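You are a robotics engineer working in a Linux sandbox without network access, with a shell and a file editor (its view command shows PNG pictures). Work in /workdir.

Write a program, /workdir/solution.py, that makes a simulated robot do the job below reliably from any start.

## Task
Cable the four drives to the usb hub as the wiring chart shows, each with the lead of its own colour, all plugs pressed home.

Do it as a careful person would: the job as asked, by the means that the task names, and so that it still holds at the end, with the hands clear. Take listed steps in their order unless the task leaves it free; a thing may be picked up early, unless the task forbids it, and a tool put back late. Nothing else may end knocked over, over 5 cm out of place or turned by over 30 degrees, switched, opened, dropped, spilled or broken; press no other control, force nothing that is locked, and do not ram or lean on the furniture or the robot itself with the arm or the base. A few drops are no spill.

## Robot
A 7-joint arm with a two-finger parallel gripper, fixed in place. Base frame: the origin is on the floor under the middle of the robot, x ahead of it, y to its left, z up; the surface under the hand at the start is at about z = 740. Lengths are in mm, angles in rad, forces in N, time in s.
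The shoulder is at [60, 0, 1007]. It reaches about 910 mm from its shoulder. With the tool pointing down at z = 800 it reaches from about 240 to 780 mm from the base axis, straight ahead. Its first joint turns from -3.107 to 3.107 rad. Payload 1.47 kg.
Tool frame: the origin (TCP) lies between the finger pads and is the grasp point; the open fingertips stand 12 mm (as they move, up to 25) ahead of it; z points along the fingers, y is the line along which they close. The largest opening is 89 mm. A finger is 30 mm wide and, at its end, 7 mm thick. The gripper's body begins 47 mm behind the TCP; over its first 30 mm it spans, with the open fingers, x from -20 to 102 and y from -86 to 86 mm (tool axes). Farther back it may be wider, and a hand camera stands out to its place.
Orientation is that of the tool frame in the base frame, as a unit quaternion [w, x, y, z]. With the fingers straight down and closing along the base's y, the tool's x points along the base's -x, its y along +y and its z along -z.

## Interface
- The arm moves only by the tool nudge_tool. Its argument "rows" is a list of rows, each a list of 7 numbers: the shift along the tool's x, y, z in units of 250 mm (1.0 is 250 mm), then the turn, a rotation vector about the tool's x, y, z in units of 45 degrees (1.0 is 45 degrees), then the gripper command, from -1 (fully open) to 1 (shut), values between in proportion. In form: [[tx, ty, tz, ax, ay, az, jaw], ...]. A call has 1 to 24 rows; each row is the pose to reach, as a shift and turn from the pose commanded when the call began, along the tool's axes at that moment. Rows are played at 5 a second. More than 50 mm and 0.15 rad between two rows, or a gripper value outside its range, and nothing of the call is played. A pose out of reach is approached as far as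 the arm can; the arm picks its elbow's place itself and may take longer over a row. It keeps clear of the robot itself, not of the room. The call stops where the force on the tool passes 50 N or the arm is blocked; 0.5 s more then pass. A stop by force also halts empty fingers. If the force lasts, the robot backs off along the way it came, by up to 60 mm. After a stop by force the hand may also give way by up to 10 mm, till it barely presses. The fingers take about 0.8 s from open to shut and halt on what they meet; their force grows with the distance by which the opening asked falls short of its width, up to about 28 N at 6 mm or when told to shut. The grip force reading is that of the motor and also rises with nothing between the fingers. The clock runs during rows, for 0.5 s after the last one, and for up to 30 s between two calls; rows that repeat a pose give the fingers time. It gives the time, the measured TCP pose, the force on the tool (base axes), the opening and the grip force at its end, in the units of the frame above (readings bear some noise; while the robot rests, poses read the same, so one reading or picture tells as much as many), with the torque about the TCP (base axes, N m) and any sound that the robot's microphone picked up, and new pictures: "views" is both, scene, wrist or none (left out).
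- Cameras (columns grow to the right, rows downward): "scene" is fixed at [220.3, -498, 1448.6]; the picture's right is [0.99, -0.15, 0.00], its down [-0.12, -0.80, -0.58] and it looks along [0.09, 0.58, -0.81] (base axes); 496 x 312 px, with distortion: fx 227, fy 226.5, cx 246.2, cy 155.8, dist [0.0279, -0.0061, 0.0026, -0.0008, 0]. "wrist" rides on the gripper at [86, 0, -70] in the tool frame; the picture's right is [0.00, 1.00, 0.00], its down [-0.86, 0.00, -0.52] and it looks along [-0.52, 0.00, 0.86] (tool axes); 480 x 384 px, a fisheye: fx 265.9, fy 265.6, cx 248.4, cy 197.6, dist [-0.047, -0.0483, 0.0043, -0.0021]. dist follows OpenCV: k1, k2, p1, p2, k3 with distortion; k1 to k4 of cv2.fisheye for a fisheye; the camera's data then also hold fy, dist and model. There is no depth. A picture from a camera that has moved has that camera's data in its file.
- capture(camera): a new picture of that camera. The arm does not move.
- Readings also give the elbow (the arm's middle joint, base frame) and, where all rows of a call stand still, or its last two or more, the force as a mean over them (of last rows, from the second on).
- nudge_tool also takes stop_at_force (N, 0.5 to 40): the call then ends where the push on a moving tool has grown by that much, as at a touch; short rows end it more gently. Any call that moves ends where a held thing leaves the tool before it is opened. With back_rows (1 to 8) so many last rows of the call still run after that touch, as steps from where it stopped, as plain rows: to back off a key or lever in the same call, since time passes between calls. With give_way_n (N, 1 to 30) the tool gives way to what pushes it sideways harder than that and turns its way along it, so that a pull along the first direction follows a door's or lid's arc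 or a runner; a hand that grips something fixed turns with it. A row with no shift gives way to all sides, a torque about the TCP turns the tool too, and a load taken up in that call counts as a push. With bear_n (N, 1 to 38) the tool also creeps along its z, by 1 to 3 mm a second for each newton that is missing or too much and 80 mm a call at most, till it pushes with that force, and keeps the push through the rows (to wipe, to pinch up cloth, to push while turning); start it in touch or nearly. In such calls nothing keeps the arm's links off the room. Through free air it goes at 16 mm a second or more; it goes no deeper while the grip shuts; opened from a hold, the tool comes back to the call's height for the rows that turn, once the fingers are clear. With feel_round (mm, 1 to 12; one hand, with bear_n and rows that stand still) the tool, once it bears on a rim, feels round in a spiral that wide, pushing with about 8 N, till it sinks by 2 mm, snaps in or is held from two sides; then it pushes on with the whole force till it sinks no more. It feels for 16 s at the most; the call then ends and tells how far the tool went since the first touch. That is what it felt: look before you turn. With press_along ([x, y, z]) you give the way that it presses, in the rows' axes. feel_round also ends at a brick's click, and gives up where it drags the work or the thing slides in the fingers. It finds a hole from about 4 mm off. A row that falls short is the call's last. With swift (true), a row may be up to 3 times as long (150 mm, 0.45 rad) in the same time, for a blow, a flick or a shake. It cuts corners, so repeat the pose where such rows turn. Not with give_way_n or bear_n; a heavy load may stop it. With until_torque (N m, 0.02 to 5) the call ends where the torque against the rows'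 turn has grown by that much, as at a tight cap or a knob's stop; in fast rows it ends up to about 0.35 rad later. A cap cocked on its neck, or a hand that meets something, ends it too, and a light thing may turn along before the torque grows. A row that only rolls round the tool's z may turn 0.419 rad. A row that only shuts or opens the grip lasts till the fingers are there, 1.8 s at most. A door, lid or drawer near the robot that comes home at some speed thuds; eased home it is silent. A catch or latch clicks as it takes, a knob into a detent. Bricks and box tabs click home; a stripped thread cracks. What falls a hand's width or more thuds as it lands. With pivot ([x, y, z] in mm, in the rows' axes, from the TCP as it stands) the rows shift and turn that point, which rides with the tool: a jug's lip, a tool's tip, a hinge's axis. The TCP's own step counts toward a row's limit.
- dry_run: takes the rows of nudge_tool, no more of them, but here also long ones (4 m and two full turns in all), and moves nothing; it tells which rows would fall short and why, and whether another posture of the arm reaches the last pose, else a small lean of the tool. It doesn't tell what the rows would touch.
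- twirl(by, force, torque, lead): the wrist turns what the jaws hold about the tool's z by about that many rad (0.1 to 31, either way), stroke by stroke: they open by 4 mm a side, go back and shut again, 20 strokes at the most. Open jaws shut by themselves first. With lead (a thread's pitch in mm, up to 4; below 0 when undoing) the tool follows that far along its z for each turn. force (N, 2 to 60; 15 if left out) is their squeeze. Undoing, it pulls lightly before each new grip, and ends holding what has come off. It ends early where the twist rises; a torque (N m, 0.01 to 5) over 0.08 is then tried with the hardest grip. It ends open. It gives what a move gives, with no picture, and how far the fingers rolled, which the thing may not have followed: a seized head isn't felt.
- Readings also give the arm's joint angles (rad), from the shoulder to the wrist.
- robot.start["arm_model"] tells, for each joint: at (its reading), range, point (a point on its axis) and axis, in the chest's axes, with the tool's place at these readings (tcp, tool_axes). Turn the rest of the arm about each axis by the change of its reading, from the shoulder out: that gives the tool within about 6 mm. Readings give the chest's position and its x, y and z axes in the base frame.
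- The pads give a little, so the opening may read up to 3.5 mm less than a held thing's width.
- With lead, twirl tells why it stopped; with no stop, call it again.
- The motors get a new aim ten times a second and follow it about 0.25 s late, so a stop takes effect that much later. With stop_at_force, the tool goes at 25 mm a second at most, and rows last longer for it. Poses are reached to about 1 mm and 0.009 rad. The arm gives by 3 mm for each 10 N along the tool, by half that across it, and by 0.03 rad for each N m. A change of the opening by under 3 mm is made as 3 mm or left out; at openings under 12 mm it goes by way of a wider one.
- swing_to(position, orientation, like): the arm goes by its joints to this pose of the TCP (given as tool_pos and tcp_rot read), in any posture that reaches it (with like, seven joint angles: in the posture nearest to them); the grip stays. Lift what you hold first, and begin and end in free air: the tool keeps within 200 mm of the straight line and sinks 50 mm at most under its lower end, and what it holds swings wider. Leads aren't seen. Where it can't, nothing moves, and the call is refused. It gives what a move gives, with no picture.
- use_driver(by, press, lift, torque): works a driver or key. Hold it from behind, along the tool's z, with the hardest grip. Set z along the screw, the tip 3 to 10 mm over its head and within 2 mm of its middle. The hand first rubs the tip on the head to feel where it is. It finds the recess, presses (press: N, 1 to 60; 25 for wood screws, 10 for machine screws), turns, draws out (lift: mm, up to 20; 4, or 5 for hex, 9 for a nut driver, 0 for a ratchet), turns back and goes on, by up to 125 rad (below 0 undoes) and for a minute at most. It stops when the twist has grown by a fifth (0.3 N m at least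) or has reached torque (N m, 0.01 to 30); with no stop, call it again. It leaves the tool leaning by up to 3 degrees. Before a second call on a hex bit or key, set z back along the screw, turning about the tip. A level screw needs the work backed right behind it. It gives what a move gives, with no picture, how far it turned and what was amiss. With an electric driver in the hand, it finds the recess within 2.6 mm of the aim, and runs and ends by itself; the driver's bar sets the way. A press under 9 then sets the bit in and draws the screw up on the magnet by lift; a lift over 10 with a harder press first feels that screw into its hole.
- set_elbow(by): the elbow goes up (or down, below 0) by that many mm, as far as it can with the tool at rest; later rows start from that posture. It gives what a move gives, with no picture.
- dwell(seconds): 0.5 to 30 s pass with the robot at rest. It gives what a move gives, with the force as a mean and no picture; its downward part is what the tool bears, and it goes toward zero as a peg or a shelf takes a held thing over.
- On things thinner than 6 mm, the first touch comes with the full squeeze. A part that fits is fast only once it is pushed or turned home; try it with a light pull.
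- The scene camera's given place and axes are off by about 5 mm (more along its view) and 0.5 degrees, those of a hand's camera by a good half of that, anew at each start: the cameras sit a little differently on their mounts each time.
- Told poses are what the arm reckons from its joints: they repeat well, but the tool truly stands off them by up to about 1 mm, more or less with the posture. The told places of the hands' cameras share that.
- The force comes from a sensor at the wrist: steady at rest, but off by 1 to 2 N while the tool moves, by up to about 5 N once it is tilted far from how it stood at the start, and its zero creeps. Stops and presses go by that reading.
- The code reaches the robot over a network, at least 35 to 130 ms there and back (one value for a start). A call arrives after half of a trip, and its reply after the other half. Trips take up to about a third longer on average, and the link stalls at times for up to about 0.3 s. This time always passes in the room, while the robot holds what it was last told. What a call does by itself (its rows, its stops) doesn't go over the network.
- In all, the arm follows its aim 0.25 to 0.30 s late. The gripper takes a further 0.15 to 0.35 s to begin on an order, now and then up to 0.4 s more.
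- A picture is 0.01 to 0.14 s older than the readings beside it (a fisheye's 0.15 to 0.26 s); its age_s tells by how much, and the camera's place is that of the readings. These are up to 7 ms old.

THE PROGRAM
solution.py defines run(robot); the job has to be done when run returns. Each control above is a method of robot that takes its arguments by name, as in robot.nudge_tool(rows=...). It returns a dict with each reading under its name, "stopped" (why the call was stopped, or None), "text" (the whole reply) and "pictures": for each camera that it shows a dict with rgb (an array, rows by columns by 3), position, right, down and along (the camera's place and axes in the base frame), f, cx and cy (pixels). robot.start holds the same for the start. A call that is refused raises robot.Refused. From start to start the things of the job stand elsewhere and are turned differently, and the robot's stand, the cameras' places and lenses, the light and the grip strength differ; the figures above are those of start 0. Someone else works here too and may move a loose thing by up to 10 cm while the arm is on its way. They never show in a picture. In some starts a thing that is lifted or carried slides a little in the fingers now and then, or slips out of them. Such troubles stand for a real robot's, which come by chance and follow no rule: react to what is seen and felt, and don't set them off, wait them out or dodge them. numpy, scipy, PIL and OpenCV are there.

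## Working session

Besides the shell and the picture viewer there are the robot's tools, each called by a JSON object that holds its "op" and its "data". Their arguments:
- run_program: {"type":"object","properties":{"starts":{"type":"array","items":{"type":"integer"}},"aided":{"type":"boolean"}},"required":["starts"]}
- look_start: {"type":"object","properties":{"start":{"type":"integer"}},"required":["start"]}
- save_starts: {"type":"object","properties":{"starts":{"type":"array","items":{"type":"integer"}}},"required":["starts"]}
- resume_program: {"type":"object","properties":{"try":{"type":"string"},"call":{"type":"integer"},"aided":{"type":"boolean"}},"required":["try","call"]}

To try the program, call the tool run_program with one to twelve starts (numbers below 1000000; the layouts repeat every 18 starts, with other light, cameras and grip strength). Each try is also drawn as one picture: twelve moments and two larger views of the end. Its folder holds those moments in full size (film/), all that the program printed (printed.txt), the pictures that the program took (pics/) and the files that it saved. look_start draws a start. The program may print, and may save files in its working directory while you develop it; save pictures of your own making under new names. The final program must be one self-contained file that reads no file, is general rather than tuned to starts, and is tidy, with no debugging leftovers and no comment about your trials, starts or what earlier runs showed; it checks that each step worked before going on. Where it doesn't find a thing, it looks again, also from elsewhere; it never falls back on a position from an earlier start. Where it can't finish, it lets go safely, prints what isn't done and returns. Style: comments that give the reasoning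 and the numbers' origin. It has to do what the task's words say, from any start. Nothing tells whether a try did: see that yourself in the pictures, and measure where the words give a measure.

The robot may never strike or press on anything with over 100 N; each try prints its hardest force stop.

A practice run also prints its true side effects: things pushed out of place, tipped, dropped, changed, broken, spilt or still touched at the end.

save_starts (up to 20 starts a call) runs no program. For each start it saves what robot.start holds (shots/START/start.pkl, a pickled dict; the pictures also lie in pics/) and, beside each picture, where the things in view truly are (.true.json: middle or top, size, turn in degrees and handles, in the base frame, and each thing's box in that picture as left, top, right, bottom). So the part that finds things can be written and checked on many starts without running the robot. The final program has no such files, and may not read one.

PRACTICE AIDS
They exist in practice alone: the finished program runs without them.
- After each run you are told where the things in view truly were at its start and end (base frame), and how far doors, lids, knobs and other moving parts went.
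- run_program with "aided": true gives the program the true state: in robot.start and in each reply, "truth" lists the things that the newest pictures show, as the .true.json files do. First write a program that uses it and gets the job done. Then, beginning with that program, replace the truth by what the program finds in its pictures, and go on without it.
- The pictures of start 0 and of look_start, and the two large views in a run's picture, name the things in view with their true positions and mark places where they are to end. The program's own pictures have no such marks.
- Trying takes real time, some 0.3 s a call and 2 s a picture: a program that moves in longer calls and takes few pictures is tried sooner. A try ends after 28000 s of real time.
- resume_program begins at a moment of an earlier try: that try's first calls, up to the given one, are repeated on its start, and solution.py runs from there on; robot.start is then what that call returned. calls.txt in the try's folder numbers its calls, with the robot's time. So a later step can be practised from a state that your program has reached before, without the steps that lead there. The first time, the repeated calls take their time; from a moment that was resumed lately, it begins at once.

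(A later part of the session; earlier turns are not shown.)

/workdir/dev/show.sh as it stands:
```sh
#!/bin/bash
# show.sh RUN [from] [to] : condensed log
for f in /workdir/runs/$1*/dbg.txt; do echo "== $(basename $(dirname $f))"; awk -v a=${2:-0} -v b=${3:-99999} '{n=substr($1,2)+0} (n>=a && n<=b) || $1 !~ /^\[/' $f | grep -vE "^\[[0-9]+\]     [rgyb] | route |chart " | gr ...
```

```bash
cd /workdir && cat src/c_bench.py
```

```text
# ---------------------------------------------------------------- what is on the table

def calibrate(views, rows):
    """Fit the camera's mount and the two rows of ports to views from several sides. Gives these
    and the median miss in pixels."""
    sightings = [(view, name, np.array(sight_marks(view, row, PORTS, 12))) for view in views for name, row in rows.items()]
    sightings = [(view, name, seen[:, 0], view.project(seen[:, 1])) for view, name, seen in sightings if len(seen)]
    if len(sightings) < 6:
        raise Trouble("too few ports were seen to calibrate the camera")

    def rows_of(x):
        return {name: Pose.flat(row.p + [*x[6 + 3 * k:8 + 3 * k], 0], heading_of(row.x) + x[8 + 3 * k] / 100)
                for k, (name, row) in enumerate(rows.items())}

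    def misses(x):
        now = rows_of(x)
        for view in views:
            view.remount(x[:6])
        gaps = [view.project(now[name].at(places)) - pixels for view, name, places, pixels in sightings]
        return np.r_[np.concatenate(gaps).ravel(), x[:6] / [10, 10, 10, 20, 20, 20]]    # told: a few mm, mrad

    fit = least_squares(misses, np.zeros(12), loss="soft_l1", f_scale=0.5)
    return fit.x[:6], rows_of(fit.x), float(np.median(np.abs(misses(fit.x)[:-6])))


def blobs(view, colour, radius):
    """Rays to the middles of the colour's patches that a disc of `radius` pixels fits in."""
    mask = view.paint[..., colour] > 0.5
    if view.alike is not None:
        mask &= ~view.alike[..., colour]
    core = cv2.distanceTransform(mask.astype(np.uint8), cv2.DIST_L2, 5) >= radius
    _, _, _, middles = cv2.connectedComponentsWithStats(cv2.dilate(core.astype(np.uint8), np.ones((3, 3))))
    return view.rays(middles[1:])


def crossings(views, colour, radius, miss):
    """Places where rays to the colour's patches in two views pass within `miss` of each other."""
    found = []
    for (a, rays_a), (b, rays_b) in itertools.combinations([(v.pose.p, blobs(v, colour, radius(v))) for v in views], 2):
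        for u, v in itertools.product(rays_a, rays_b):
            s, t = np.linalg.lstsq(np.column_stack([u, -v]), b - a, rcond=None)[0]
            apart = np.linalg.norm(a + s * u - b - t * v)
            if apart < miss and min(s, t) > 60:
                found.append((apart, (a + s * u + b + t * v) / 2))
    return [place for _, place in sorted(found, key=lambda f: f[0])]


def read_chart(views, bank):
    """The chart's box, and for each colour the index of its hub port. Each colour's line runs from
    a square (the drive) down to a tab, which stands over the number of its port."""
    tabs, squares = [], []
    for colour in range(4):
        marks = [p for p in crossings(views, colour, lambda view: 3.3, 4)
                 if bank.local(p)[1] > 140 and abs(bank.local(p)[0]) < 280 and bank.local(p)[2] > -55]
        if len(marks) < 2:
            raise Trouble(f"the chart's {COLOURS[colour]} line was not seen")
        tabs.append(min(marks, key=lambda p: p[2]))
        squares.append(max(marks, key=lambda p: p[2]))
    tabs, squares = np.array(tabs), np.array(squares)
    across = np.linalg.svd((tabs - tabs.mean(axis=0)) * [1, 1, 0])[2][0]
    across *= np.sign(across @ bank.x)
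    normal = unit(np.cross(across, np.median(squares, axis=0) - np.median(tabs, axis=0)))
    sheet = Pose(tabs.mean(axis=0), np.column_stack([across, np.cross(normal, across), normal]))
    digits = [digit_picture(d, 36, 2.0, 20, 24) for d in (1, 2, 3, 4)]      # 36 mm high, 31 under the tabs
    likeness = np.array([[max(cv2.matchTemplate(view.flatten(view.grey, Pose(tab - 31 * sheet.y, sheet.R), 30, 34, 2.0),
                                                digit, cv2.TM_CCOEFF_NORMED).max() for view in views)
                          for digit in digits] for tab in tabs])
    ports = max(itertools.permutations(range(4)), key=lambda order: likeness[range(4), order].sum())
    if likeness[range(4), ports].min() < 0.4 or np.ptp(tabs[:, 2]) > 25:
        raise Trouble("the chart's numbers could not be read")
    DBG('chart', likeness.round(2).tolist(), sheet.p, sheet.y)
    return Box((-240, -85, -10), (180, 245, 0), sheet), list(ports)         # the board, from the tabs' middle


def outline_distance(view, plug, pixels):
    """How far (in pixels) each pixel lies outside the outline of the plug's coloured parts: its
    body, and its neck, which tapers into the first, still straight piece of cable."""
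    spots = view.project(plug.at(np.vstack([PLUG_BODY.corners(), PLUG_TAIL + [NECK, 0, 0], PLUG_TAIL - [NECK, 0, 0]])))
    hull = spots[cv2.convexHull(spots[:8].astype(np.float32), returnPoints=False)[:, 0]]
    outward = unit(np.roll(hull, -1, axis=0) - hull)[:, ::-1] * [1, -1]
    to_body = (outward @ pixels.T - (outward * hull).sum(axis=1, keepdims=True)).max(axis=0)
    a, along = spots[8], spots[9] - spots[8]
    share = np.clip((pixels - a) @ along / (along @ along + 1e-9), 0, 1)
    radius = np.interp(share, [0, 0.6], [3.2, CABLE_RADIUS]) / view.pixel_size(plug.at(PLUG_TAIL))
    return np.minimum(to_body, np.hypot(*(pixels - a - np.outer(share, along)).T) - radius)


@dataclasses.dataclass(order=True)
class Match:
    """A plug's pose, with its mean overlap in the views that show it. The greater is the better."""
    overlap: float
    views: int
    plug: Pose = dataclasses.field(compare=False)


class PlugFit:
    """Matches a plug's outline to the paint round one place in several views."""

    def __init__(self, views, colour, place):
        self.windows = []
        for view in views:
            size = view.pixel_size(place)
            offsets = ticks(30 / size, max(1, int(1.2 / size)))
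            pixels = np.rint(view.project(place)) + np.stack(np.meshgrid(offsets, offsets), axis=-1).reshape(-1, 2)
            pixels = pixels[((pixels >= 0) & (pixels < view.grey.shape[::-1])).all(axis=1)]
            column, row = pixels.astype(int).T
            paint = view.paint[row, column, colour]
            covered = (paint < 0.5) & np.delete(view.cable[row, column], colour, axis=1).any(axis=1)
            telling = ((view.depth[row, column] > np.linalg.norm(place - view.pose.p))
                       & ~view.alike[row, column, colour] & ~covered)
            if telling.sum() > 0.15 * len(offsets) ** 2:
                self.windows.append((view, pixels[telling], paint[telling]))

    def _outside(self, plug, bloat):
        return [outline_distance(view, plug, pixels) - bloat for view, pixels, _ in self.windows]

    @staticmethod
    def _drawn(outside):
        return np.clip(0.5 - outside / 2.5, 0, 1)

    def overlaps(self, plug, bloat=0.0):
        """Shared area over joint area, for each view that has either. Paint that lies over 5 mm
        off is taken for the lead's own cable."""
        shares = []
        for outside, (view, _, paint) in zip(self._outside(plug, bloat), self.windows):
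            drawn, paint = self._drawn(outside), paint * (outside < 5 / view.pixel_size(plug.p))
            joint = np.maximum(drawn, paint).sum()
            if joint > 60:
                shares.append(np.minimum(drawn, paint).sum() / joint)
        return shares or [0.0]

    def shows(self, plug):
        """Whether a view has a free sight of most of the plug's body."""
        axis = plug.at([(-x, 0, PLUG_THICK / 2) for x in np.linspace(SHELL, SHELL + BODY, 8)])
        return any(view.lookup(axis)[2].mean() > 0.7 for view, _, _ in self.windows)

    def score(self, plug):
        return np.mean(self.overlaps(plug))

    def nearest(self, plug):
        """The pose, or one shifted and turned on the level where the plug has plainly moved."""
        if self.score(plug) > 0.6:
            return plug
        middle, turned = plug.at(PLUG_MIDDLE), [turn(UP * angle) @ plug.R for angle in ticks(0.6, 0.3)]
        return max((Pose(middle + [x, y, 0] - R @ PLUG_MIDDLE, R) for x in ticks(15, 5) for y in ticks(15, 5) for R in turned),
                   key=self.score)

    def refine(self, plug, shifts, turns, ground=None):
        """The best Match from shifting along and turning about the given base directions, with the
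        plug resting on the height `ground` if that is given. The last unknown is the blur's
        bloating of the paint."""
        middle = plug.at(PLUG_MIDDLE)
        shifts, turns = np.reshape(shifts, (-1, 3)), np.reshape(turns, (-1, 3))

        def moved(x):
            R = turn(x[len(shifts):-1] @ turns / 15) @ plug.R
            return Pose(middle + x[:len(shifts)] @ shifts - R @ PLUG_MIDDLE, R)

        def misses(x):
            gaps = [self._drawn(outside) - paint for outside, (_, _, paint) in zip(self._outside(moved(x), x[-1]), self.windows)]
            floating = 0 if ground is None else lowest(moved(x)) - ground
            return np.concatenate([*gaps, 0.1 * x[:-1], [1.5 * x[-1], 6 * floating]])

        x = least_squares(misses, np.zeros(len(shifts) + len(turns) + 1), max_nfev=15, ftol=2e-3, x_scale=3.0).x
        overlaps = self.overlaps(moved(x), np.clip(x[-1], -1.5, 1.5))
        return Match(np.mean(overlaps), len(overlaps), moved(x))


def lowest(plug):
    return plug.at(PLUG_CORNERS)[:, 2].min()


def plug_at(middle, heading, dip=0.0, roll=0.0):
    R = Rotation.from_euler("ZYX", [heading, dip, roll]).as_matrix()
    return Pose(middle - R @ PLUG_MIDDLE, R)


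def standing(port, way=1):
    """A plug with its tip on a port's mouth; `way` (1 or -1) says which way round."""
    return Pose(port.p, np.column_stack([-UP, way * port.y, way * port.x]))


class Bench:
    """What is known of the table and the things on it."""

    def __init__(self, rows):
        self.rows = rows                            # "hub", "bank": the pose of its row of ports
        self.table = rows["hub"].p[2] - HUB_SIZE[2]
        self.port_of = {}                           # "hub", "bank": for each colour its port's index
        self.prints = {}                            # "hub", "bank": its marks other than the ports
        self.chart = None
        self.seated = set()                         # (colour, row name)
        self.strays = 0                             # of these, so many have been heard to come out
        self.cables = [np.zeros((0, 3)) for _ in COLOURS]
        self.plugs = [[] for _ in COLOURS]          # the loose ones

    @property
    def site(self):
        """Axes on the table under the hub's ports: x to the right, y away from the robot."""
        hub, bank = self.rows["hub"], self.rows["bank"]
        return Pose.flat([*hub.p[:2], self.table], heading_of(hub.x + bank.x))

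    def port(self, colour, name):
        return port_pose(self.rows[name], self.port_of[name][colour])

    def open_ports(self, colour):
        return [name for name in self.rows if (colour, name) not in self.seated]

    def fixed_end(self, colour):
        """The lead's plug that is home, if it has one."""
        return next((standing(self.port(c, name)).shifted(-UP * SHELL) for c, name in self.seated if c == colour), None)

    def other_cables(self, colour):
        return np.vstack(self.cables[:colour] + self.cables[colour + 1:])

    def drive(self, index):
        w, d, h = DRIVE_SIZE
        return Box((-w / 2, BANK_MIDDLE - d / 2, -h), (w / 2, BANK_MIDDLE + d / 2, 0), port_pose(self.rows["bank"], index))

    def housings(self):
        (w, d, h), (rack_w, rack_d, rack_h) = HUB_SIZE, RACK_SIZE
        return [Box((-w / 2, HUB_MIDDLE - d / 2, -h), (w / 2, HUB_MIDDLE + d / 2, 0), self.rows["hub"]),
                Box((-rack_w / 2, BANK_MIDDLE - rack_d / 2, -DRIVE_SIZE[2]),
                    (rack_w / 2, BANK_MIDDLE + rack_d / 2, rack_h - DRIVE_SIZE[2]), self.rows["bank"])]

    def solids(self):
        half = np.array([PLUG_THICK, PLUG_WIDTH]) / 2
        plugs = [Box((*-half, 0), (*half, BODY + NECK), self.port(*seat)) for seat in self.seated]
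        return self.housings() + [self.drive(i) for i in range(4)] + plugs + ([self.chart] if self.chart else [])

    def room(self, points):
        """Distance from each point to the nearest solid thing (the table aside), or to the ends of
        the stretch of table that the outlooks cover."""
        return np.min([490 - np.abs(self.site.local(points)[..., 0])] + [box.distance(points) for box in self.solids()], axis=0)

    def ground(self, point):
        """Height of the surface under a point."""
        tops = [box.pose.p[2] for box in [self.housings()[0]] + [self.drive(i) for i in range(4)]
                if box.distance(np.array([*point[:2], box.pose.p[2] - 5])) < 0]
        return max([self.table] + tops)

    def read_drives(self, view):
        """Which drive has which colour."""
        shares = np.array([view.flatten(view.paint, self.drive(i).pose.shifted(self.rows["bank"].y * 20), 6, 10, 1.0)
                           .mean(axis=(0, 1)) for i in range(4)])
        self.port_of["bank"] = shares.argmax(axis=0).tolist()
        if sorted(self.port_of["bank"]) != [0, 1, 2, 3]:
            raise Trouble("the drives' colours could not be told apart")

    def shade(self, view, tool, gap):
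        """Note in the view how far each pixel sees (depth), and where a drive or the chart has the
        colour of a lead (alike)."""
        height, width = view.grey.shape
        grid = np.stack(np.meshgrid(np.arange(0.5, width, 2), np.arange(0.5, height, 2)), axis=-1)
        rays = view.rays(grid.reshape(-1, 2))

        def reach(boxes, grown):
            ranges = np.min([box.range_from(view.pose.p, rays, grown) for box in boxes], axis=0)
            return np.minimum(ranges, 1e4).astype(np.float32)

        def whole(values):
            return cv2.resize(values.reshape(grid.shape[:2]), (width, height), interpolation=cv2.INTER_NEAREST)

        hand = [Box((-20, -60, -100), (20, 60, -47), tool)]
        for side, (thick, end) in itertools.product((-1, 1), ((7.5, FINGER_TIP), (12, 4), (22, -16), (45, -28))):
            inner, outer = sorted((side * gap / 2, side * (gap / 2 + thick)))
            hand.append(Box((-FINGER_HALF, inner, -50), (FINGER_HALF, outer, end), tool))
        drives = [reach([self.drive(i)], 2.5) for i in self.port_of["bank"]]
        chart = reach([self.chart], 0)
        depth = np.min([reach(hand, 1) - 8, reach(self.housings(), 1), chart, *drives], axis=0) + 8
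        view.depth = whole(depth * (rays @ view.pose.z > np.cos(0.98)))
        view.alike = np.stack([whole(np.minimum(drive, chart)) < 1e3 for drive in drives], axis=-1)

    def note_prints(self, views):
        self.prints = {name: [print_mark(views, row, x, *PRINT[name]) for x in PORT_X] for name, row in self.rows.items()}

    def update(self, views, pops):
        """Note where everything is now. `pops` plugs have been heard to leave a port since the last time."""
        for name in self.rows:
            self.follow_row(views, name)
        self.strays += pops
        for count, seat in sorted(((self.shown_empty(views, *seat), seat) for seat in self.seated), reverse=True):
            if count >= (2 if self.strays else 5):  # a cable across a plug can look like a mouth
                self.seated.remove(seat)
                self.strays = max(self.strays - 1, 0)
        self.cables = [self.trace_cable(views, colour) for colour in range(4)]
        self.plugs = [self.find_plugs(views, colour) for colour in range(4)]

    def shown_empty(self, views, colour, name):
        """How many of the views show that no plug is in a port: on the hub there is no paint where it
        would stand; on a drive, which has the same paint, the bare mouth is seen."""
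        def paint(view, pose):
            return view.flatten(view.paint, pose, 1, 2, 1.0).max(axis=2)

        port = self.port(colour, name)
        if name == "hub":
            body = port.shifted(UP * 0.75 * BODY)
            return sum(view.lookup(body.p)[2] and paint(view, body).max() < 0.3 for view in views)
        return sum(port_map(view, port, 2).max() > 0.55 and paint(view, port).min() < 0.6 for view in views)

    def follow_row(self, views, name):
        """Find a row again by its marks, searching widely if it has been moved."""
        marks = self.prints[name] + [PORTS[i] for c, i in enumerate(self.port_of[name]) if (c, name) not in self.seated]

        def fitted(row):
            """The count of sightings that agree, and the pose that they agree on."""
            def moved(x):
                return Pose.flat(row.p + [x[0], x[1], 0], heading_of(row.x) + x[2] / 100)

            def misses(x):
                return np.r_[np.ravel(moved(x).at(seen[:, 0]) - seen[:, 1]), 0.1 * x]

            seen = np.reshape([entry for view in views for entry in sight_marks(view, row, marks, 10)], (-1, 2, 3))
            best = moved(least_squares(misses, np.zeros(3), loss="soft_l1", f_scale=0.5).x)
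            return np.sum(np.linalg.norm(best.at(seen[:, 0]) - seen[:, 1], axis=1) < 1.5), best

        count, row = fitted(self.rows[name])
        if count < 2 * len(views):
            finder = find_hub if name == "hub" else find_bank
            for view in views:
                _, found = finder(view, self.rows[name], 130, range(-30, 31, 3))
                count, row = max((count, row), fitted(find_marks(view, found, marks, 15, range(-6, 7))[1]), key=lambda f: f[0])
            DBG('  searched', name, self.rows[name].local(row.p), count)
        DBG2('  row', name, count)
        if count >= 4:
            self.rows[name] = row

    def trace_cable(self, views, colour):
        """Points of a lead. Each of its pixels is tried at all heights; a height holds where no
        other view sees bare ground there and at least one sees the lead too."""
        heights = self.table + np.arange(CABLE_RADIUS, 250, 2.5)
        masks = [view.cable[..., colour] & ~view.alike[..., colour] & (view.depth > 140) for view in views]
        anything = [cv2.dilate(view.cable.any(axis=2).astype(np.uint8), np.ones((3, 3))) > 0 for view in views]
        found = [np.zeros((0, 3))]
        for view, mask in zip(views, masks):
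            inward = cv2.distanceTransform(mask.astype(np.uint8), cv2.DIST_L2, 3)
            spine = np.argwhere((inward > 1.2) & (inward >= cv2.dilate(inward, np.ones((3, 3)))))
            rays = view.rays(spine[::1 + len(spine) // 400, ::-1])
            rays = rays[rays[:, 2] < -0.3]
            ranges = (heights - view.pose.p[2]) / rays[:, 2:]
            points = view.pose.p + rays[:, None] * ranges[..., None]
            votes = np.where(ranges > 60, 0, -9)
            for other, own, any_colour in zip(views, masks, anything):
                if other is not view:
                    row, column, seen = other.lookup(points)
                    votes += seen * (own[row, column] - 9 * ~any_colour[row, column])
            best = (votes == votes.max(axis=1, keepdims=True)) & (votes > 0)
            first, last = best.argmax(axis=1), len(heights) - 1 - best[:, ::-1].argmax(axis=1)
            lying = best[:, 0] | best[:, 1]
            sure = best.any(axis=1) & (lying | (last - first <= 8))
            found.append(points[np.arange(len(rays)), np.where(lying, 0, (first + last) // 2)][sure])
        points = np.vstack(found)
        return points[cKDTree(points).query_ball_point(points, 6.0, return_length=True) >= 6]    # no stray specks

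    def resting(self, plug):
        return lowest(plug) < self.ground(plug.p) + 1

    def settle(self, fit, plug):
        """Refine a plug's pose. The pictures' depth is unsure and they hardly show a roll, so the
        plug is taken as resting squarely on the ground, and further as lying flat, unless that fits
        them clearly worse."""
        free = fit.refine(plug, np.eye(3), np.eye(3))
        ground = self.ground(free.plug.p)
        if lowest(free.plug) > ground + 12:
            return free
        middle, heading, dip = free.plug.at(PLUG_MIDDLE), heading_of(free.plug.x), np.arcsin(-free.plug.x[2])
        simple = max(fit.refine(plug_at(middle, heading, dip, roll), np.eye(3), [UP, level(heading + np.pi / 2)], ground)
                     for roll in (0, np.pi / 2))
        if simple.plug.x[2] > -0.15:
            flat = fit.refine(plug_at([*middle[:2], ground + PLUG_THICK / 2], heading), np.eye(3)[:2], UP)
            simple = flat if flat.overlap > simple.overlap - 0.05 else simple
        return simple if simple.overlap > free.overlap - 0.07 or lowest(free.plug) < ground - 1 else free

    def pin_down(self, fit, plug, rolls=(0, -0.6, 0.6, np.pi / 2)):
        """Refine a plug's whole pose, from views good enough for that."""
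        match = max(fit.refine(plug @ Pose(np.zeros(3), turn([roll, 0, 0])), np.eye(3), np.eye(3)) for roll in rolls)
        ground = self.ground(match.plug.p)
        return fit.refine(match.plug, np.eye(3), np.eye(3), ground) if lowest(match.plug) < ground + 3 else match

    def right_way_round(self, views, colour, plug, refine):
        """The best of the Matches that `refine` makes of a plug as it is turned end for end and back.
        The outline tells the ends apart, and so does the cable, which leaves at the tail."""
        distances = [cv2.distanceTransform(np.uint8(~view.cable[..., colour] | view.alike[..., colour]), cv2.DIST_L2, 3)
                     for view in views]

        def bareness(pose):
            """How far (mm, up to 12) the cable is from the line behind the tail; unseen, it is taken as half that."""
            points, gaps = pose.at([(-x, 0, 0) for x in np.arange(PLUG_LENGTH, PLUG_LENGTH + 16, 2)]), [[6.0] * 4]
            buried = np.maximum(self.table - points[:, 2], 0)
            for view, distance in zip(views, distances):
                row, column, seen = view.lookup(points)
                gap = np.minimum(distance[row, column] * view.pixel_size(pose.p) + 2 * buried, 12)
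                gaps.append(gap[seen & ~view.alike[row, column, colour]])
            return np.concatenate(gaps).mean()

        matches = [refine(plug)]
        for _ in range(2):
            plug = matches[-1].plug
            matches.append(refine(Pose(plug.at(2 * PLUG_MIDDLE), plug.R * [-1, -1, 1])))
        DBG2('    ends', [(round(m.overlap, 2), round(bareness(m.plug), 1)) for m in matches])
        return max(matches, key=lambda match: match.overlap - 0.03 * bareness(match.plug))

    def find_plugs(self, views, colour):
        """The loose plugs of one colour that the views show, the surest first."""
        def radius(view):                           # wider than the cable, thinner than a plug
            return 3.0 * view.focal[0] / (1.15 * (view.pose.p[2] - self.table))

        def plausible(place, known):
            """The drive and the seated plug of this colour have parts that look like a loose plug."""
            x, y, z = self.site.local(place)
            return (abs(x) < 420 and -250 < y < 420 and z > -60 and all(np.linalg.norm(place - p) > 14 for p in known)
                    and self.drive(self.port_of["bank"][colour]).distance(place) > 18
                    and not (fixed and np.linalg.norm(place - fixed.at(PLUG_MIDDLE)) < 35))

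        if not self.open_ports(colour):
            return []
        fixed, places = self.fixed_end(colour), crossings(views, colour, radius, 7)
        for view in views:
            places += [view.pose.p + ray * (self.table + 5 - view.pose.p[2]) / ray[2]
                       for ray in blobs(view, colour, radius(view)) if ray[2] < -0.3]
        tried, found = [], []
        for place in places:
            if not plausible(place, tried):
                continue
            fit = PlugFit(views, colour, place)
            starts = [max((plug_at(place, heading, dip, roll) for heading in np.radians(range(0, 360, 30))), key=fit.score)
                      for dip, roll in ((0, 0), (0, 1.5), (0.6, 0), (1.2, 0))]
            if max(map(fit.score, starts)) < 0.4:
                continue
            match = max(fit.refine(start, np.eye(3), np.eye(3)) for start in (starts[0], max(starts[1:], key=fit.score)))
            if match.overlap > 0.5:
                match = self.right_way_round(views, colour, match.plug, functools.partial(self.settle, fit))
            tried.append(place)
            fresh = plausible(match.plug.at(PLUG_MIDDLE), [plug.at(PLUG_MIDDLE) for _, plug in found])
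            if fresh and match.views >= (2 if self.resting(match.plug) else 3) and match.overlap > 0.64:
                found.append((match.overlap + 0.05 * match.views, match.plug))
            DBG2('  plug?', COLOURS[colour], self.site.local(place), round(match.overlap, 2), match.views)
        return [plug for _, plug in sorted(found, key=lambda f: -f[0])]
```

```bash
cd /workdir && cat src/b_view.py
```

```text
# ---------------------------------------------------------------- pictures

class View:
    """One picture with its camera. `mount` corrects the told camera: a shift (mm) and a turn
    (mrad) in its own axes."""

    def __init__(self, picture, mount=np.zeros(6)):
        self.rgb = np.asarray(picture["rgb"])
        self.told = Pose(picture["position"], np.column_stack([picture[k] for k in ("right", "down", "along")]))
        self.focal = np.array([picture["f"], picture.get("fy", picture["f"])])
        self.centre = np.array([picture["cx"], picture["cy"]])
        self.dist = np.array(picture.get("dist", np.zeros(5)), float)
        self.fisheye = picture.get("model") == "fisheye"
        self.grey = self.rgb.astype(np.float32) @ np.float32([0.30, 0.59, 0.11])
        self.white = self.rgb.min(axis=2).astype(np.float32)
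        self.paint, self.cable = colour_maps(self.rgb)
        self.depth = self.alike = None              # see Bench.shade
        self.remount(mount)

    def remount(self, mount):
        self.pose = self.told @ Pose(mount[:3], turn(mount[3:] / 1000))

    def _radius(self, angle):
        return angle * np.polyval([*self.dist[3::-1], 1.0], angle * angle)

    def project(self, points):
        """Pixels of points; those outside the lens's field land far outside the picture."""
        x, y, z = np.moveaxis(self.pose.local(points), -1, 0)
        side = np.hypot(x, y) + 1e-9
        angle = np.arctan2(side, z)
        if self.fisheye:
            gain = self._radius(angle) / side
            u, v = x * gain, y * gain
        else:
            k1, k2, p1, p2, k3 = self.dist
            x, y = x / np.maximum(z, 1), y / np.maximum(z, 1)
            r2 = x * x + y * y
            gain = 1 + r2 * (k1 + r2 * (k2 + r2 * k3))
            u = x * gain + 2 * p1 * x * y + p2 * (r2 + 2 * x * x)
            v = y * gain + 2 * p2 * x * y + p1 * (r2 + 2 * y * y)
        pixels = np.stack([u, v], axis=-1) * self.focal + self.centre
        return np.where((angle < 1.05)[..., None], pixels, -1000.0)    # the fisheye's rim

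    def rays(self, pixels):
        """Directions of the hand camera's pixels."""
        flat = (np.asarray(pixels, float) - self.centre) / self.focal
        angles = np.linspace(0, 1.25, 500)
        angle = np.interp(np.linalg.norm(flat, axis=-1), self._radius(angles), angles)[..., None]
        return np.concatenate([unit(flat) * np.sin(angle), np.cos(angle)], axis=-1) @ self.pose.R.T

    def lookup(self, points):
        """Row and column of each point, and whether the camera has a free sight of it."""
        pixels = np.rint(self.project(points)).astype(int)
        inside = np.clip(pixels, 0, np.array(self.grey.shape[::-1]) - 1)
        row, column = inside[..., 1], inside[..., 0]
        nearer = np.linalg.norm(points - self.pose.p, axis=-1) < self.depth[row, column]
        return row, column, nearer & (pixels == inside).all(axis=-1)

    def pixel_size(self, point):
        return np.linalg.norm(point - self.pose.p) / self.focal[0]

    def flatten(self, image, plane, half_x, half_y, step):
        """`image` as it lies on the x-y plane of `plane`: columns along x, rows along y."""
        x, y = np.meshgrid(ticks(half_x, step), ticks(half_y, step))
        pixels = self.project(plane.at(np.stack([x, y, 0 * x], axis=-1))).astype(np.float32)
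        return cv2.remap(image, pixels[..., 0], pixels[..., 1], cv2.INTER_LINEAR)


def ticks(half, step):
    n = int(round(half / step))
    return np.arange(-n, n + 1) * step


def colour_maps(rgb):
    """Two maps for each of COLOURS: how surely a pixel has that paint (0 to 1), and whether it may
    be cable. Both go by ratios of channels, which do not change in shade."""
    darkest = rgb[::3, ::3].min(axis=2)
    haze = np.percentile(darkest[darkest > 3], 2)   # stray light, which the black fingers show
    image = np.maximum(rgb.astype(np.float32) - 0.6 * haze, 0) + 4     # 4 keeps the grain of black things colourless
    lit = image[::3, ::3][image[::3, ::3].min(axis=2) > 70]
    if len(lit):                                    # most of the room is grey: take out the cast
        image /= np.median(lit / lit.mean(axis=1, keepdims=True), axis=0) ** 0.7
    image = cv2.GaussianBlur(image, (0, 0), 0.5)
    glare = np.clip(image.max(axis=2) - 135, 0, 0.6 * image.min(axis=2))       # white light off a glossy face
    r, g, b = np.moveaxis(np.log(image - glare[..., None]), -1, 0)
    # Each bound lies midway between the plugs and the likest other thing (mat, card, floor).
    margins = (np.minimum(r - g - 0.55, r - b - 0.45),
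               np.minimum(np.minimum(r, g) - b - 0.60, 2 * (0.45 - np.abs(r - g - 0.1))),
               np.minimum(1.5 * (g - (r + b) / 2 - 0.3), 2 * np.minimum(g - r - 0.15, g - b - 0.05)),
               np.minimum(b - r - 0.75, 2 * (b - g - 0.15)))
    paint = np.clip(0.5 + np.stack(margins, axis=-1) / 0.5, 0, 1).astype(np.float32)
    # A cable is so thin that blur pales it: it counts where it is more tinted than its surroundings.
    tint = (r - (g + b) / 2) + 0.866j * (g - b)
    around = [cv2.medianBlur(np.uint8(np.clip(128 + 100 * part, 0, 255)), 21) / 100 - 1.28
              for part in (tint.real, tint.imag)]
    extra = tint - around[0] - 1j * around[1]
    cable = []
    for hue in np.radians([0, 50, 140, 215]):
        own, added = tint * np.exp(-1j * hue), extra * np.exp(-1j * hue)
        cable.append((own.real > 0.15) & (added.real > 0.22) & (np.abs(np.angle(added)) < 0.43))
    return paint, (np.stack(cable, axis=-1) & (rgb.max(axis=2) > 35)[..., None]) | (paint > 0.5)


def peak(score, step):
    """The best value of a map and its place from the map's middle, between the samples."""
    row, column = np.unravel_index(np.argmax(score), score.shape)
    place = []
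    for line, i in ((score[row], column), (score[:, column], row)):
        between = 0.0
        if 0 < i < len(line) - 1:
            between = 0.5 * (line[i - 1] - line[i + 1]) / (line[i - 1] - 2 * line[i] + line[i + 1] - 1e-9)
        place.append((i + between - (len(line) - 1) / 2) * step)
    return float(score[row, column]), np.array([*place, 0.0])


def best_turn(guess, degrees, score_map, step):
    """Search a pattern on the level plane `guess`, turned by each of `degrees`: (score, pose)."""
    found = []
    for angle in degrees:
        plane = Pose(guess.p, turn(UP * np.radians(angle)) @ guess.R)
        score, place = peak(score_map(plane), step)
        found.append((score, Pose(plane.at(place), plane.R)))
    return max(found, key=lambda f: f[0])


def find_bank(view, guess, reach, degrees):
    """Four bars side by side, one of each colour. The pose is that of their row of ports."""
    step = 3.0

    def score_map(plane):
        bars = cv2.blur(view.flatten(view.paint, plane, reach + 80, reach + 60, step),
                        (int(DRIVE_SIZE[0] / step), int(DRIVE_SIZE[1] / step)))
        slots = np.max([np.roll(bars, -int(x / step), axis=1) for x in PORT_X], axis=0)
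        return slots.prod(axis=2) ** 0.25

    score, middle = best_turn(guess.shifted(guess.y * BANK_MIDDLE), degrees, score_map, step)
    return score, middle.shifted(-middle.y * BANK_MIDDLE)


def digit_picture(digit, height, step, half_x, half_y):
    """A white digit on black, laid out as View.flatten gives it."""
    fine = 4
    size = (len(ticks(half_x, step)), len(ticks(half_y, step)))
    sheet = np.zeros((300, 300), np.uint8)
    cv2.putText(sheet, str(digit), (60, 240), cv2.FONT_HERSHEY_SIMPLEX, 8, 255, 32)
    x, y, w, h = cv2.boundingRect(sheet)
    scale = fine * height / step / h
    warp = [[scale, 0, fine * size[0] / 2 - scale * (x + w / 2)], [0, -scale, fine * size[1] / 2 + scale * (y + h / 2)]]
    large = cv2.warpAffine(sheet, np.array(warp), (fine * size[0], fine * size[1]))
    return cv2.GaussianBlur(cv2.resize(large, size, interpolation=cv2.INTER_AREA).astype(np.float32), (0, 0), 1.0)


def find_hub(view, guess, reach, degrees):
    """The numbers 1 to 4 in a row. The pose is that of the row of ports, x from 1 to 4."""
    digits = [digit_picture(d, DIGIT_HEIGHT, 1.0, 12, 11) for d in (1, 2, 3, 4)]

    def score_map(plane):
        flat = cv2.GaussianBlur(view.flatten(view.white, plane, reach + PORT_X[-1] + 12, reach + 11, 1.0), (0, 0), 0.7)
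        parts = [flat[:, first:first + 2 * reach + 25] for first in (PORT_X - PORT_X[0]).astype(int)]
        return np.mean([cv2.matchTemplate(part, digit, cv2.TM_CCOEFF_NORMED) for part, digit in zip(parts, digits)], axis=0)

    score, middle = best_turn(guess.shifted(guess.y * DIGIT_Y), degrees, score_map, 1.0)
    return score, middle.shifted(-middle.y * DIGIT_Y)


def port_map(view, plane, reach):
    """How well a port explains the picture round each place within `reach` (0 to 1). A port is a
    13 x 5.5 mm slot in a thin rim; either may glint or be dark, so both brightnesses are free."""
    half_x, half_y = 6.0, 10.0
    x, y = np.meshgrid(ticks(half_x, FINE), ticks(half_y, FINE))
    blur = 1.3 * view.pixel_size(plane.p)

    def patch(a, b):
        return (erf((a - x) / blur) + erf((a + x) / blur)) * (erf((b - y) / blur) + erf((b + y) / blur))

    shapes = np.stack([1 + 0 * x, x, y, patch(2.75, 6.5), patch(3.5, 7.25)], axis=-1)
    basis = np.linalg.qr(shapes.reshape(-1, 5))[0].T.reshape(5, *x.shape).astype(np.float32)
    flat = view.flatten(view.grey, plane, half_x + reach, half_y + reach, FINE)
    flat -= flat.mean()
    parts = [cv2.matchTemplate(flat, b, cv2.TM_CCORR) ** 2 for b in basis]
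    whole = cv2.matchTemplate(flat * flat, np.ones_like(basis[0]), cv2.TM_CCORR) - sum(parts[:3])
    return (parts[3] + parts[4]) / (np.maximum(whole, 0) + 2.0 * x.size)     # the sum is for the grain


def port_pose(row, index):
    return row.shifted(row.x * PORT_X[index])


# Something flat by which a row is found: its place in the row's axes, and a function like port_map.
Mark = collections.namedtuple("Mark", "place score_map")
PORTS = [Mark(np.array([x, 0, 0]), port_map) for x in PORT_X]


def print_mark(views, row, x, y, half_x, half_y):
    """A piece of print as the views show it. It can still be seen when plugs fill the ports."""
    patch = np.median([view.flatten(view.white, Pose(row.at([x, y, 0]), row.R), half_x, half_y, FINE) for view in views], axis=0)

    def score_map(view, plane, reach):
        flat = view.flatten(view.white, plane, half_x + reach, half_y + reach, FINE)
        return np.maximum(cv2.matchTemplate(flat, patch, cv2.TM_CCOEFF_NORMED), 0) ** 2

    return Mark(np.array([x, y, 0]), score_map)


def find_marks(view, guess, marks, reach, degrees):
    """The pose of a row from its marks."""
    return best_turn(guess, degrees, lambda plane: np.mean(
        [mark.score_map(view, Pose(plane.at(mark.place), plane.R), reach) for mark in marks], axis=0), FINE)


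def sight_marks(view, row, marks, reach):
    """(place in the row, place seen) for those marks that the view shows clearly within `reach`."""
    _, row = find_marks(view, row, marks, reach, [0])
    seen = []
    for mark in marks:
        score, off = peak(mark.score_map(view, Pose(row.at(mark.place), row.R), 2.5), FINE)
        if score > 0.55 and np.abs(off).max() < 2.3:        # other things score under 0.4
            seen.append((mark.place, row.at(mark.place + off)))
    return seen
```

```bash
cd /workdir && grep -E "^\[[0-9]+\]     g " runs/036_start212/dbg.txt | cut -c1-170 | tail -52 | head -44
```

```text
[70]     g [-119.  -37.    4.] h-94 err[-1.   0.7  0.6] tdip0 dip-0 roll0 | [-97. 271.   4.] h87 err[-0.8 -1.5  0.6] tdip0 dip-0 roll0
[124]     g [-119.  -37.    4.] h-94 err[-0.7  0.4  0.6] tdip0 dip-0 roll0 | [-97. 271.   4.] h87 err[-1.1 -0.7  0.6] tdip0 dip-0 roll0
[198]     g [-119.  -37.    4.] h-94 err[-1.   0.4  0.6] tdip0 dip-0 roll0 | [-98. 270.   4.] h87 err[-1.4 -1.3  0.6] tdip0 dip-0 roll0
[335]     g [-119.  -37.    4.] h-94 err[-0.9 -0.   0.6] tdip0 dip-0 roll0 | [-97. 271.   4.] h87 err[-1.  -0.6  0.6] tdip0 dip-0 roll0
[429]     g [-119.  -37.    4.] h-94 err[-1.2  0.3  0.6] tdip0 dip-0 roll0 | [-97. 270.   4.] h86 err[-0.8 -1.6  0.6] tdip0 dip-0 roll0
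[484]     g [-119.  -37.    4.] h-94 err[-0.9  0.2  0.6] tdip0 dip-0 roll0 | [-97. 270.   4.] h87 err[-1.1 -1.   0.6] tdip0 dip-0 roll0
[554]     g [-119.  -37.    4.] h-94 err[-0.8  0.1  0.6] tdip0 dip-0 roll0 | [-97. 271.   4.] h87 err[-1.1 -0.8  0.6] tdip0 dip-0 roll0
[606]     g [-97. 271.   4.] h87 err[-0.8 -1.3  0.6] tdip0 dip-0 roll0 | [-119.  -37.    4.] h-94 err[-1.1  0.2  0.6] tdip0 dip-0 roll0
[691]     g [-119.  -37.    4.] h-95 err[-1.1  0.6  0.6] tdip0 dip-0 roll0 | [-96. 270.   4.] h86 err[-1.4 -1.8  0.6] tdip0 dip-0 roll0
[765]     g [-119.  -36.    4.] h-94 err[-1.5  0.2  0.6] tdip0 dip-0 roll0 | [-97. 271.   4.] h87 err[-1.  -0.7  0.6] tdip0 dip-0 roll0
[809]     g [-119.  -37.    4.] h-94 err[-0.9  0.3  0.6] tdip0 dip-0 roll0 | [-97. 270.   4.] h86 err[-1.3 -0.8  0.6] tdip0 dip-0 roll0
[862]     g [-110.  -57.    4.] h-65 err[-0.7  0.3  0.6] tdip0 dip-0 roll0 | [-199.  224.    4.] h99 err[-1.1 -0.3  0.6] tdip0 dip-0 roll0
[1093]     g [-176.   52.    9.] h-175 err[-1.1  0.3 -0.4] tdip-4 dip-5 roll85 | [-190.  234.    4.] h-129 err[-0.2 -0.6 -3.4] tdip0 dip-0 roll0
[1132]     g [-176.   52.    9.] h-175 err[-1.7 -0.1 -0.5] tdip-4 dip-3 roll87
[1176]     g [-175.   52.    9.] h-176 err[-1.4 -0.1 -0.5] tdip-4 dip-3 roll87
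[1220]     g [-176.   52.    9.] h-176 err[-1.2 -0.1 -0.6] tdip-4 dip-3 roll87 | [-189.  235.    4.] h-127 err[ 0.1 -0.5 -3.4] tdip0 dip-0 roll0
[1261]     g [-175.   52.    9.] h-175 err[-1.4 -0.  -0.5] tdip-4 dip-3 roll87 | [-189.  234.    4.] h-128 err[-0.1 -0.1 -3.4] tdip0 dip-0 roll0
[1304]     g [-176.   52.    9.] h-176 err[-1.3 -0.2 -0.8] tdip-4 dip-3 roll87 | [-189.  235.    4.] h-128 err[-0.3 -0.2 -3.4] tdip0 dip-0 roll0
[1345]     g [-175.   52.    9.] h-176 err[-1.8  0.2 -0.4] tdip-4 dip-5 roll85 | [-189.  234.    4.] h-127 err[-0.3  0.1 -3.4] tdip0 dip-0 roll0
[1392]     g [-176.   52.    9.] h-175 err[-1.   0.4 -1. ] tdip-4 dip-6 roll84 | [-189.  234.   10.] h-127 err[ 0.7  2.5 -0.1] tdip0 dip-14 roll76
[1445]     g [-240.  222.    8.] h178 err[-0.5  0.3 -0.5] tdip0 dip-1 roll89 | [-208.  -38.    8.] h-135 err[ 0.3 -1.   1.3] tdip0 dip-0 roll90
[1501]     g [-229.  -31.    7.] h-100 err[ 0.6  0.1 -1.3] tdip18 dip10 roll-0 | [-171.  234.   15.] h46 err[ 0.3 -0.6 -0.4] tdip44 dip39 roll0
[1552]     g [-251.  -24.    4.] h-44 err[ 0.8 -2.  -4.4] tdip0 dip-0 roll0 | [-189.  231.    8.] h2 err[-1.2  0.4  0.3] tdip0 dip-1 roll89
[1597]     g [-250.  -22.    8.] h-43 err[ 0.1 -0.6  0.3] tdip0 dip-1 roll89 | [-188.  231.    9.] h3 err[-1.   0.7  0.1] tdip0 dip3 roll87
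[1650]     g [-174.  179.    8.] h9 err[-1.1  0.6  1.2] tdip0 dip-2 roll88 | [-252.  -75.    4.] h-49 err[ 0.6 -1.8 -4.4] tdip0 dip-0 roll0
[1693]     g [-253.  -76.    4.] h-52 err[ 1.  -1.1 -4.4] tdip0 dip-0 roll0 | [-174.  179.   10.] h12 err[-1.7  1.4  0.7] tdip0 dip8 roll82
[1739]     g [-253.  -76.    4.] h-53 err[ 0.5 -0.9 -4.4] tdip0 dip-0 roll0 | [-173.  180.    8.] h8 err[-1.4  0.4 -0.5] tdip0 dip-1 roll89
[1784]     g [-254.  -76.    9.] h-55 err[-0.4 -0.3 -0.1] tdip0 dip3 roll87 | [-174.  178.    8.] h7 err[-3.1  0.4  0.8] tdip0 dip-0 roll90
[1837]     g [-137.  158.    9.] h-2 err[-1.6  1.   1.2] tdip0 dip5 roll85 | [-254.  -78.    4.] h-55 err[ 0.3 -2.  -4.4] tdip0 dip-0 roll0
[1877]     g [-138.  156.    9.] h-4 err[-1.5  0.8  0.6] tdip0 dip4 roll86 | [-255.  -79.    4.] h-56 err[ 0.4 -1.2 -4.4] tdip0 dip-0 roll0
[1923]     g [-137.  156.    9.] h-4 err[-0.7  0.6  0.6] tdip0 dip3 roll87 | [-256.  -80.    4.] h-58 err[ 1.  -1.6 -4.4] tdip0 dip-0 roll0
[1967]     g [-138.  156.    8.] h-6 err[-1.5  0.3  0. ] tdip0 dip-0 roll90 | [-256.  -79.    8.] h-57 err[ 0.1 -0.7 -0.1] tdip0 dip-1 roll89
[2015]     g [-239.  123.    9.] h24 err[-1.8  0.7  0.3] tdip0 dip3 roll87
[2061]     g [-238.   98.    9.] h26 err[-1.7  1.   0.4] tdip0 dip5 roll85
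[2096]     g [-241.   97.    8.] h-0 err[-1.   0.6  0.1] tdip0 dip-2 roll88
[2130]     g [-241.   96.    9.] h-3 err[-1.6  0.7  0.4] tdip0 dip-2 roll88
[2164]     g [-204.   94.    9.] h-6 err[-1.   0.6  0.1] tdip0 dip3 roll87
[2211]     g [-219.   41.   12.] h-21 err[ 0.5  1.  -0.3] tdip16 dip16 roll74
[2257]     g [-224.  130.    9.] h27 err[-1.1  0.6  0.7] tdip0 dip2 roll88
[2308]     g [-245.  -74.    4.] h78 err[-1.1  0.3 -0.4] tdip-4 dip-0 roll0
[2415]     g [-167.  -62.   20.] h-164 err[-0.2 -0.3 -0.3] tdip60 dip59 roll-0
[2468]     g [-176.  -68.   18.] h-159 err[ 0.1 -0.2  1. ] tdip47 dip47 roll0
```

```bash
cd /workdir && dev/show.sh 036_start212 2305 2540 | cut -c1-200 | head -80; cat dev/sv.py | head -40; ls runs/036_start212 runs/036_start212/film
```

```text
== 036_start212
[2308] SURVEY t 3646.6 hub [357.6 -5.2 788.1] -90.6 bank [504.1 -1.5 830.1] ['bb', 'bh', 'rb', 'rh', 'yb', 'yh']
[2310] HEIGHTS bb0/0 rb0/0 yb0/1 bh0/3 gh-56/94 rh0/0 yh0/1 [[358.0, -5.0]]
[2310] DO green hub N45/4a0 direct 31.0 way 1
[2316] close 0.94 err[0.1 1.3 -0.4] tdip-4 dip-0 roll0
[2318] close 0.94 err[-0.1 0.7 -0.4] tdip-4 dip-0 roll0
[2320] close 0.94 err[-0.4 0.6 -0.4] tdip-4 dip-0 roll0
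[2322] touched [-0.1 0.3 -0.6]
[2326] close 0.96 err[-0.7 0. -0.3] tdip-4 dip-0 roll0
[2331] gripped 6.0 true[0.7 -0.2 0.3] tilt94 yaw-2
[2331] entries [(0.1, [0.0, 0.0, 20.0]), (2.2, [-0.0, -14.0, 40.0]), (2.2, [0.0, 14.0, 40.0])]
[2335] elbow [1.3 -0.6 -0.2 2.2 -0.5 1.6 1.3] [0.8 -0.6 0.1 2.2 -0.4 1.4 1.1]
[2342] elbow [0.4 -0.6 -0.6 2.6 0.2 1.3 1.2] [-0.2 -0.5 -0.1 2.5 0.4 1.4 0.9]
[2346] elbow [-0.3 0. -0.4 2.4 0.6 1.3 0.5] [-0.7 0. 0. 2.4 0.6 1.3 0.5]
[2348] peck 0 0 9 -0.48 0.48
[2351] touch [0.3 -0.1 -0.5] free [-0.3 0.4 -0.2]
[2352] 12 sink 0.2 [-1. -2.1 11.9] 6.0 False
[2353] twist 0.12
[2355] 12 sink 0.5 [-0.3 -1.8 16.4] 6.0 False
[2356] twist -0.12
[2358] 12 sink 0.6 [-1.8 -1.3 16.4] 6.0 False
[2359] twist -0.24
[2361] 12 sink 0.5 [-1.7 -1.4 16.4] 6.0 False
[2362] twist 0.24
[2364] 12 sink 0.6 [0.4 -2.7 17.2] 6.0 False
[2365] twist 0.36
[2367] 12 sink 0.5 [0.3 -1.7 14.2] 6.0 False
[2368] twist -0.36
[2370] 12 sink 1.2 [-1.7 -1.4 14.1] 6.0 False
[2371] 22 sink 1.5 [-1.6 -2. 23.8] 6.0 False
[2372] twist -0.48
[2374] 12 sink 1.6 [-1. -1.8 14.9] 6.0 False
[2375] 22 sink 1.8 [-0.9 -1.8 24.3] 6.0 False
[2376] 32 sink 3.0 [0. -3.7 32.1] 6.0 False
[2380] peck 2.2 0 7 -0.48 0.48
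[2385] touch [0.5 0.1 -3.1] free [-0.1 0.2 -0.3]
[2387] 12 sink 2.6 [-0.1 -2.2 16.9] 6.0 False
[2388] 22 sink 8.4 [0.6 0.1 8.8] 6.0 True
[2390] after 9.4 [-1.3 -1.1 21.7] 6.0
[2415] searched bank [0.5 -0. 0. ] 11
[2415] SURVEY t 3807.8 hub [357.6 -5.2 788.1] -90.6 bank [504.2 -2. 830.1] ['bb', 'bh', 'gh', 'rb', 'rh', 'yb', 'yh']
[2415] TROUBLE inspect a pose is out of reach
[2418] elbow [-0. -0.2 0.4 2.4 0.2 1.2 0. ] [0.4 -0.2 0. 2.4 0.1 1.2 0.1]
[2421] inspected 1 0.72 err[-1. -0.2 -0.5] tdip60 dip60 roll-3 
[2423] HEIGHTS bb0/0 rb0/0 yb0/1 bh0/2 gh0/3 rh0/0 yh0/1 [[358.0, -5.0]]
[2423] DO green bank N38/20a1 direct -16.4 way -1
[2426] close 0.86 err[-0.8 -0.8 -0.3] tdip60 dip60 roll-3
[2428] close 0.7 err[-4.1 -7.3 -2.7] tdip52 dip60 roll-3
[2430] close 0.52 err[-11.6 -15.3 -8.3] tdip38 dip60 roll-3
[2435] close 0.68 err[-1.4 1.1 0.4] tdip42 dip41 roll3
[2439] close 0.74 err[-0.2 -1.8 0.3] tdip43 dip41 roll3
[2444] gripped 3.6 true[1.2 0.6 0.7] tilt51 yaw-7
[2444] TROUBLE the fingers are 4 mm apart, not 6 mm as on a plug 
[2468] searched hub [0.2 0.2 0. ] 11
[2468] SURVEY t 3887.8 hub [357.7 -5.4 788.1] -90.8 bank [503.9 -1.4 830.1] ['bb', 'bh', 'gh', 'rb', 'rh', 'yb', 'yh']
[2468] TROUBLE inspect a pose is out of reach
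[2472] inspected 1 0.73 err[-0.4 -0.2 1.2] tdip47 dip47 roll-2 
[2474] HEIGHTS bb0/0 rb0/0 yb0/1 bh0/2 gh0/2 rh0/0 yh0/1 [[358.0, -5.0]]
[2474] DO green bank N45/21a1 direct -14.0 way -1
[2479] close 0.87 err[-0. 0.5 1.6] tdip47 dip47 roll-2
[2481] close 0.82 err[-2.5 -3.7 0.2] tdip42 dip47 roll-2
[2483] close 0.88 err[-1.9 -7.8 0.6] tdip46 dip47 roll-2
[2488] close 0.84 err[0.4 -0.5 1.1] tdip46 dip46 roll1
[2489] TROUBLE the hand met something 
[2513] SURVEY t 3954.4 hub [359.1 -6.6 788.1] -90.8 bank [504.5 -1.7 830.1] ['bb', 'bh', 'gh', 'rb', 'rh', 'yb', 'yh']
[2515] HEIGHTS bb0/0 rb0/3 yb0/1 bh0/2 gh0/3 rh0/0 yh0/1 [[359.0, -6.0]]
[2515] DO green Fetch - fetch way 0
[2515] TROUBLE the green lead cannot be taken 
[2532] searched hub [0.5 0. 0. ] 11
[2532] SURVEY t 3973.9 hub [359.1 -7.1 788.1] -91.5 bank [504. -1.6 830.1] ['bb', 'bh', 'gh', 'rb', 'rh', 'yb', 'yh']
[2534] HEIGHTS bb0/0 rb0/3 yb0/1 bh0/2 gh0/3 rh0/0 yh0/1 [[359.0, -6.0]]
[2534] DO green Fetch - fetch way 0
[2534] TROUBLE the green lead cannot be taken 
# sv.py cols scale RUN:call:side ... : the survey picture nearest to the given side (l, r, L, R = far, c)
exec(open('/workdir/dev/lib.py').read())
ims=[]; cache={}
for spec in sys.argv[3:]:
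    run,call,sides=spec.split(':'); run=run if 'start' in run else run.replace('_','_start')
    L=cache.setdefault(run,None) or load(run); cache[run]=L; b,mount,k=state(run,int(call))
    for s in sides:
        w=b.site.at({'l':(-220,0,300),'r':(220,0,300),'L':(-160,190,300),'R':(160,190,300),'c':(0,-20,380),'C':(0,150,380)}[s])
        n,r=min(L[k-6:k],key=lambda e:np.linalg.norm(e[1]['pictures']['wrist']['position']-w))
        im=cv2.resize(np.ascontiguousarray(r['pictures']['wrist']['rgb'][:300,20:470,::-1]),None,fx=float(sys.argv[2]),fy=float(sys.argv[2]),interpolation=cv2.INTER_CUBIC)
        cv2.putText(im,run[9:]+':'+call,(5,20),0,0.6,(0,0,255),2); ims.append(im)
mosaic(ims,int(sys.argv[1]))
runs/036_start212:
calls.txt
dbg.txt
film
film.png
log_00.pkl
log_01.pkl
log_02.pkl
log_03.pkl
log_04.pkl
log_05.pkl
log_06.pkl
log_07.pkl
log_08.pkl
log_09.pkl
log_10.pkl
pics
printed.txt
solution.py
start.pkl
states.pkl
trace.txt

runs/036_start212/film:
00_0s.png
01_257s.png
02_690s.png
03_1366s.png
04_2074s.png
05_2542s.png
06_3130s.png
07_3449s.png
08_3833s.png
09_4003s.png
10_4075s.png
11_4176s.png
```

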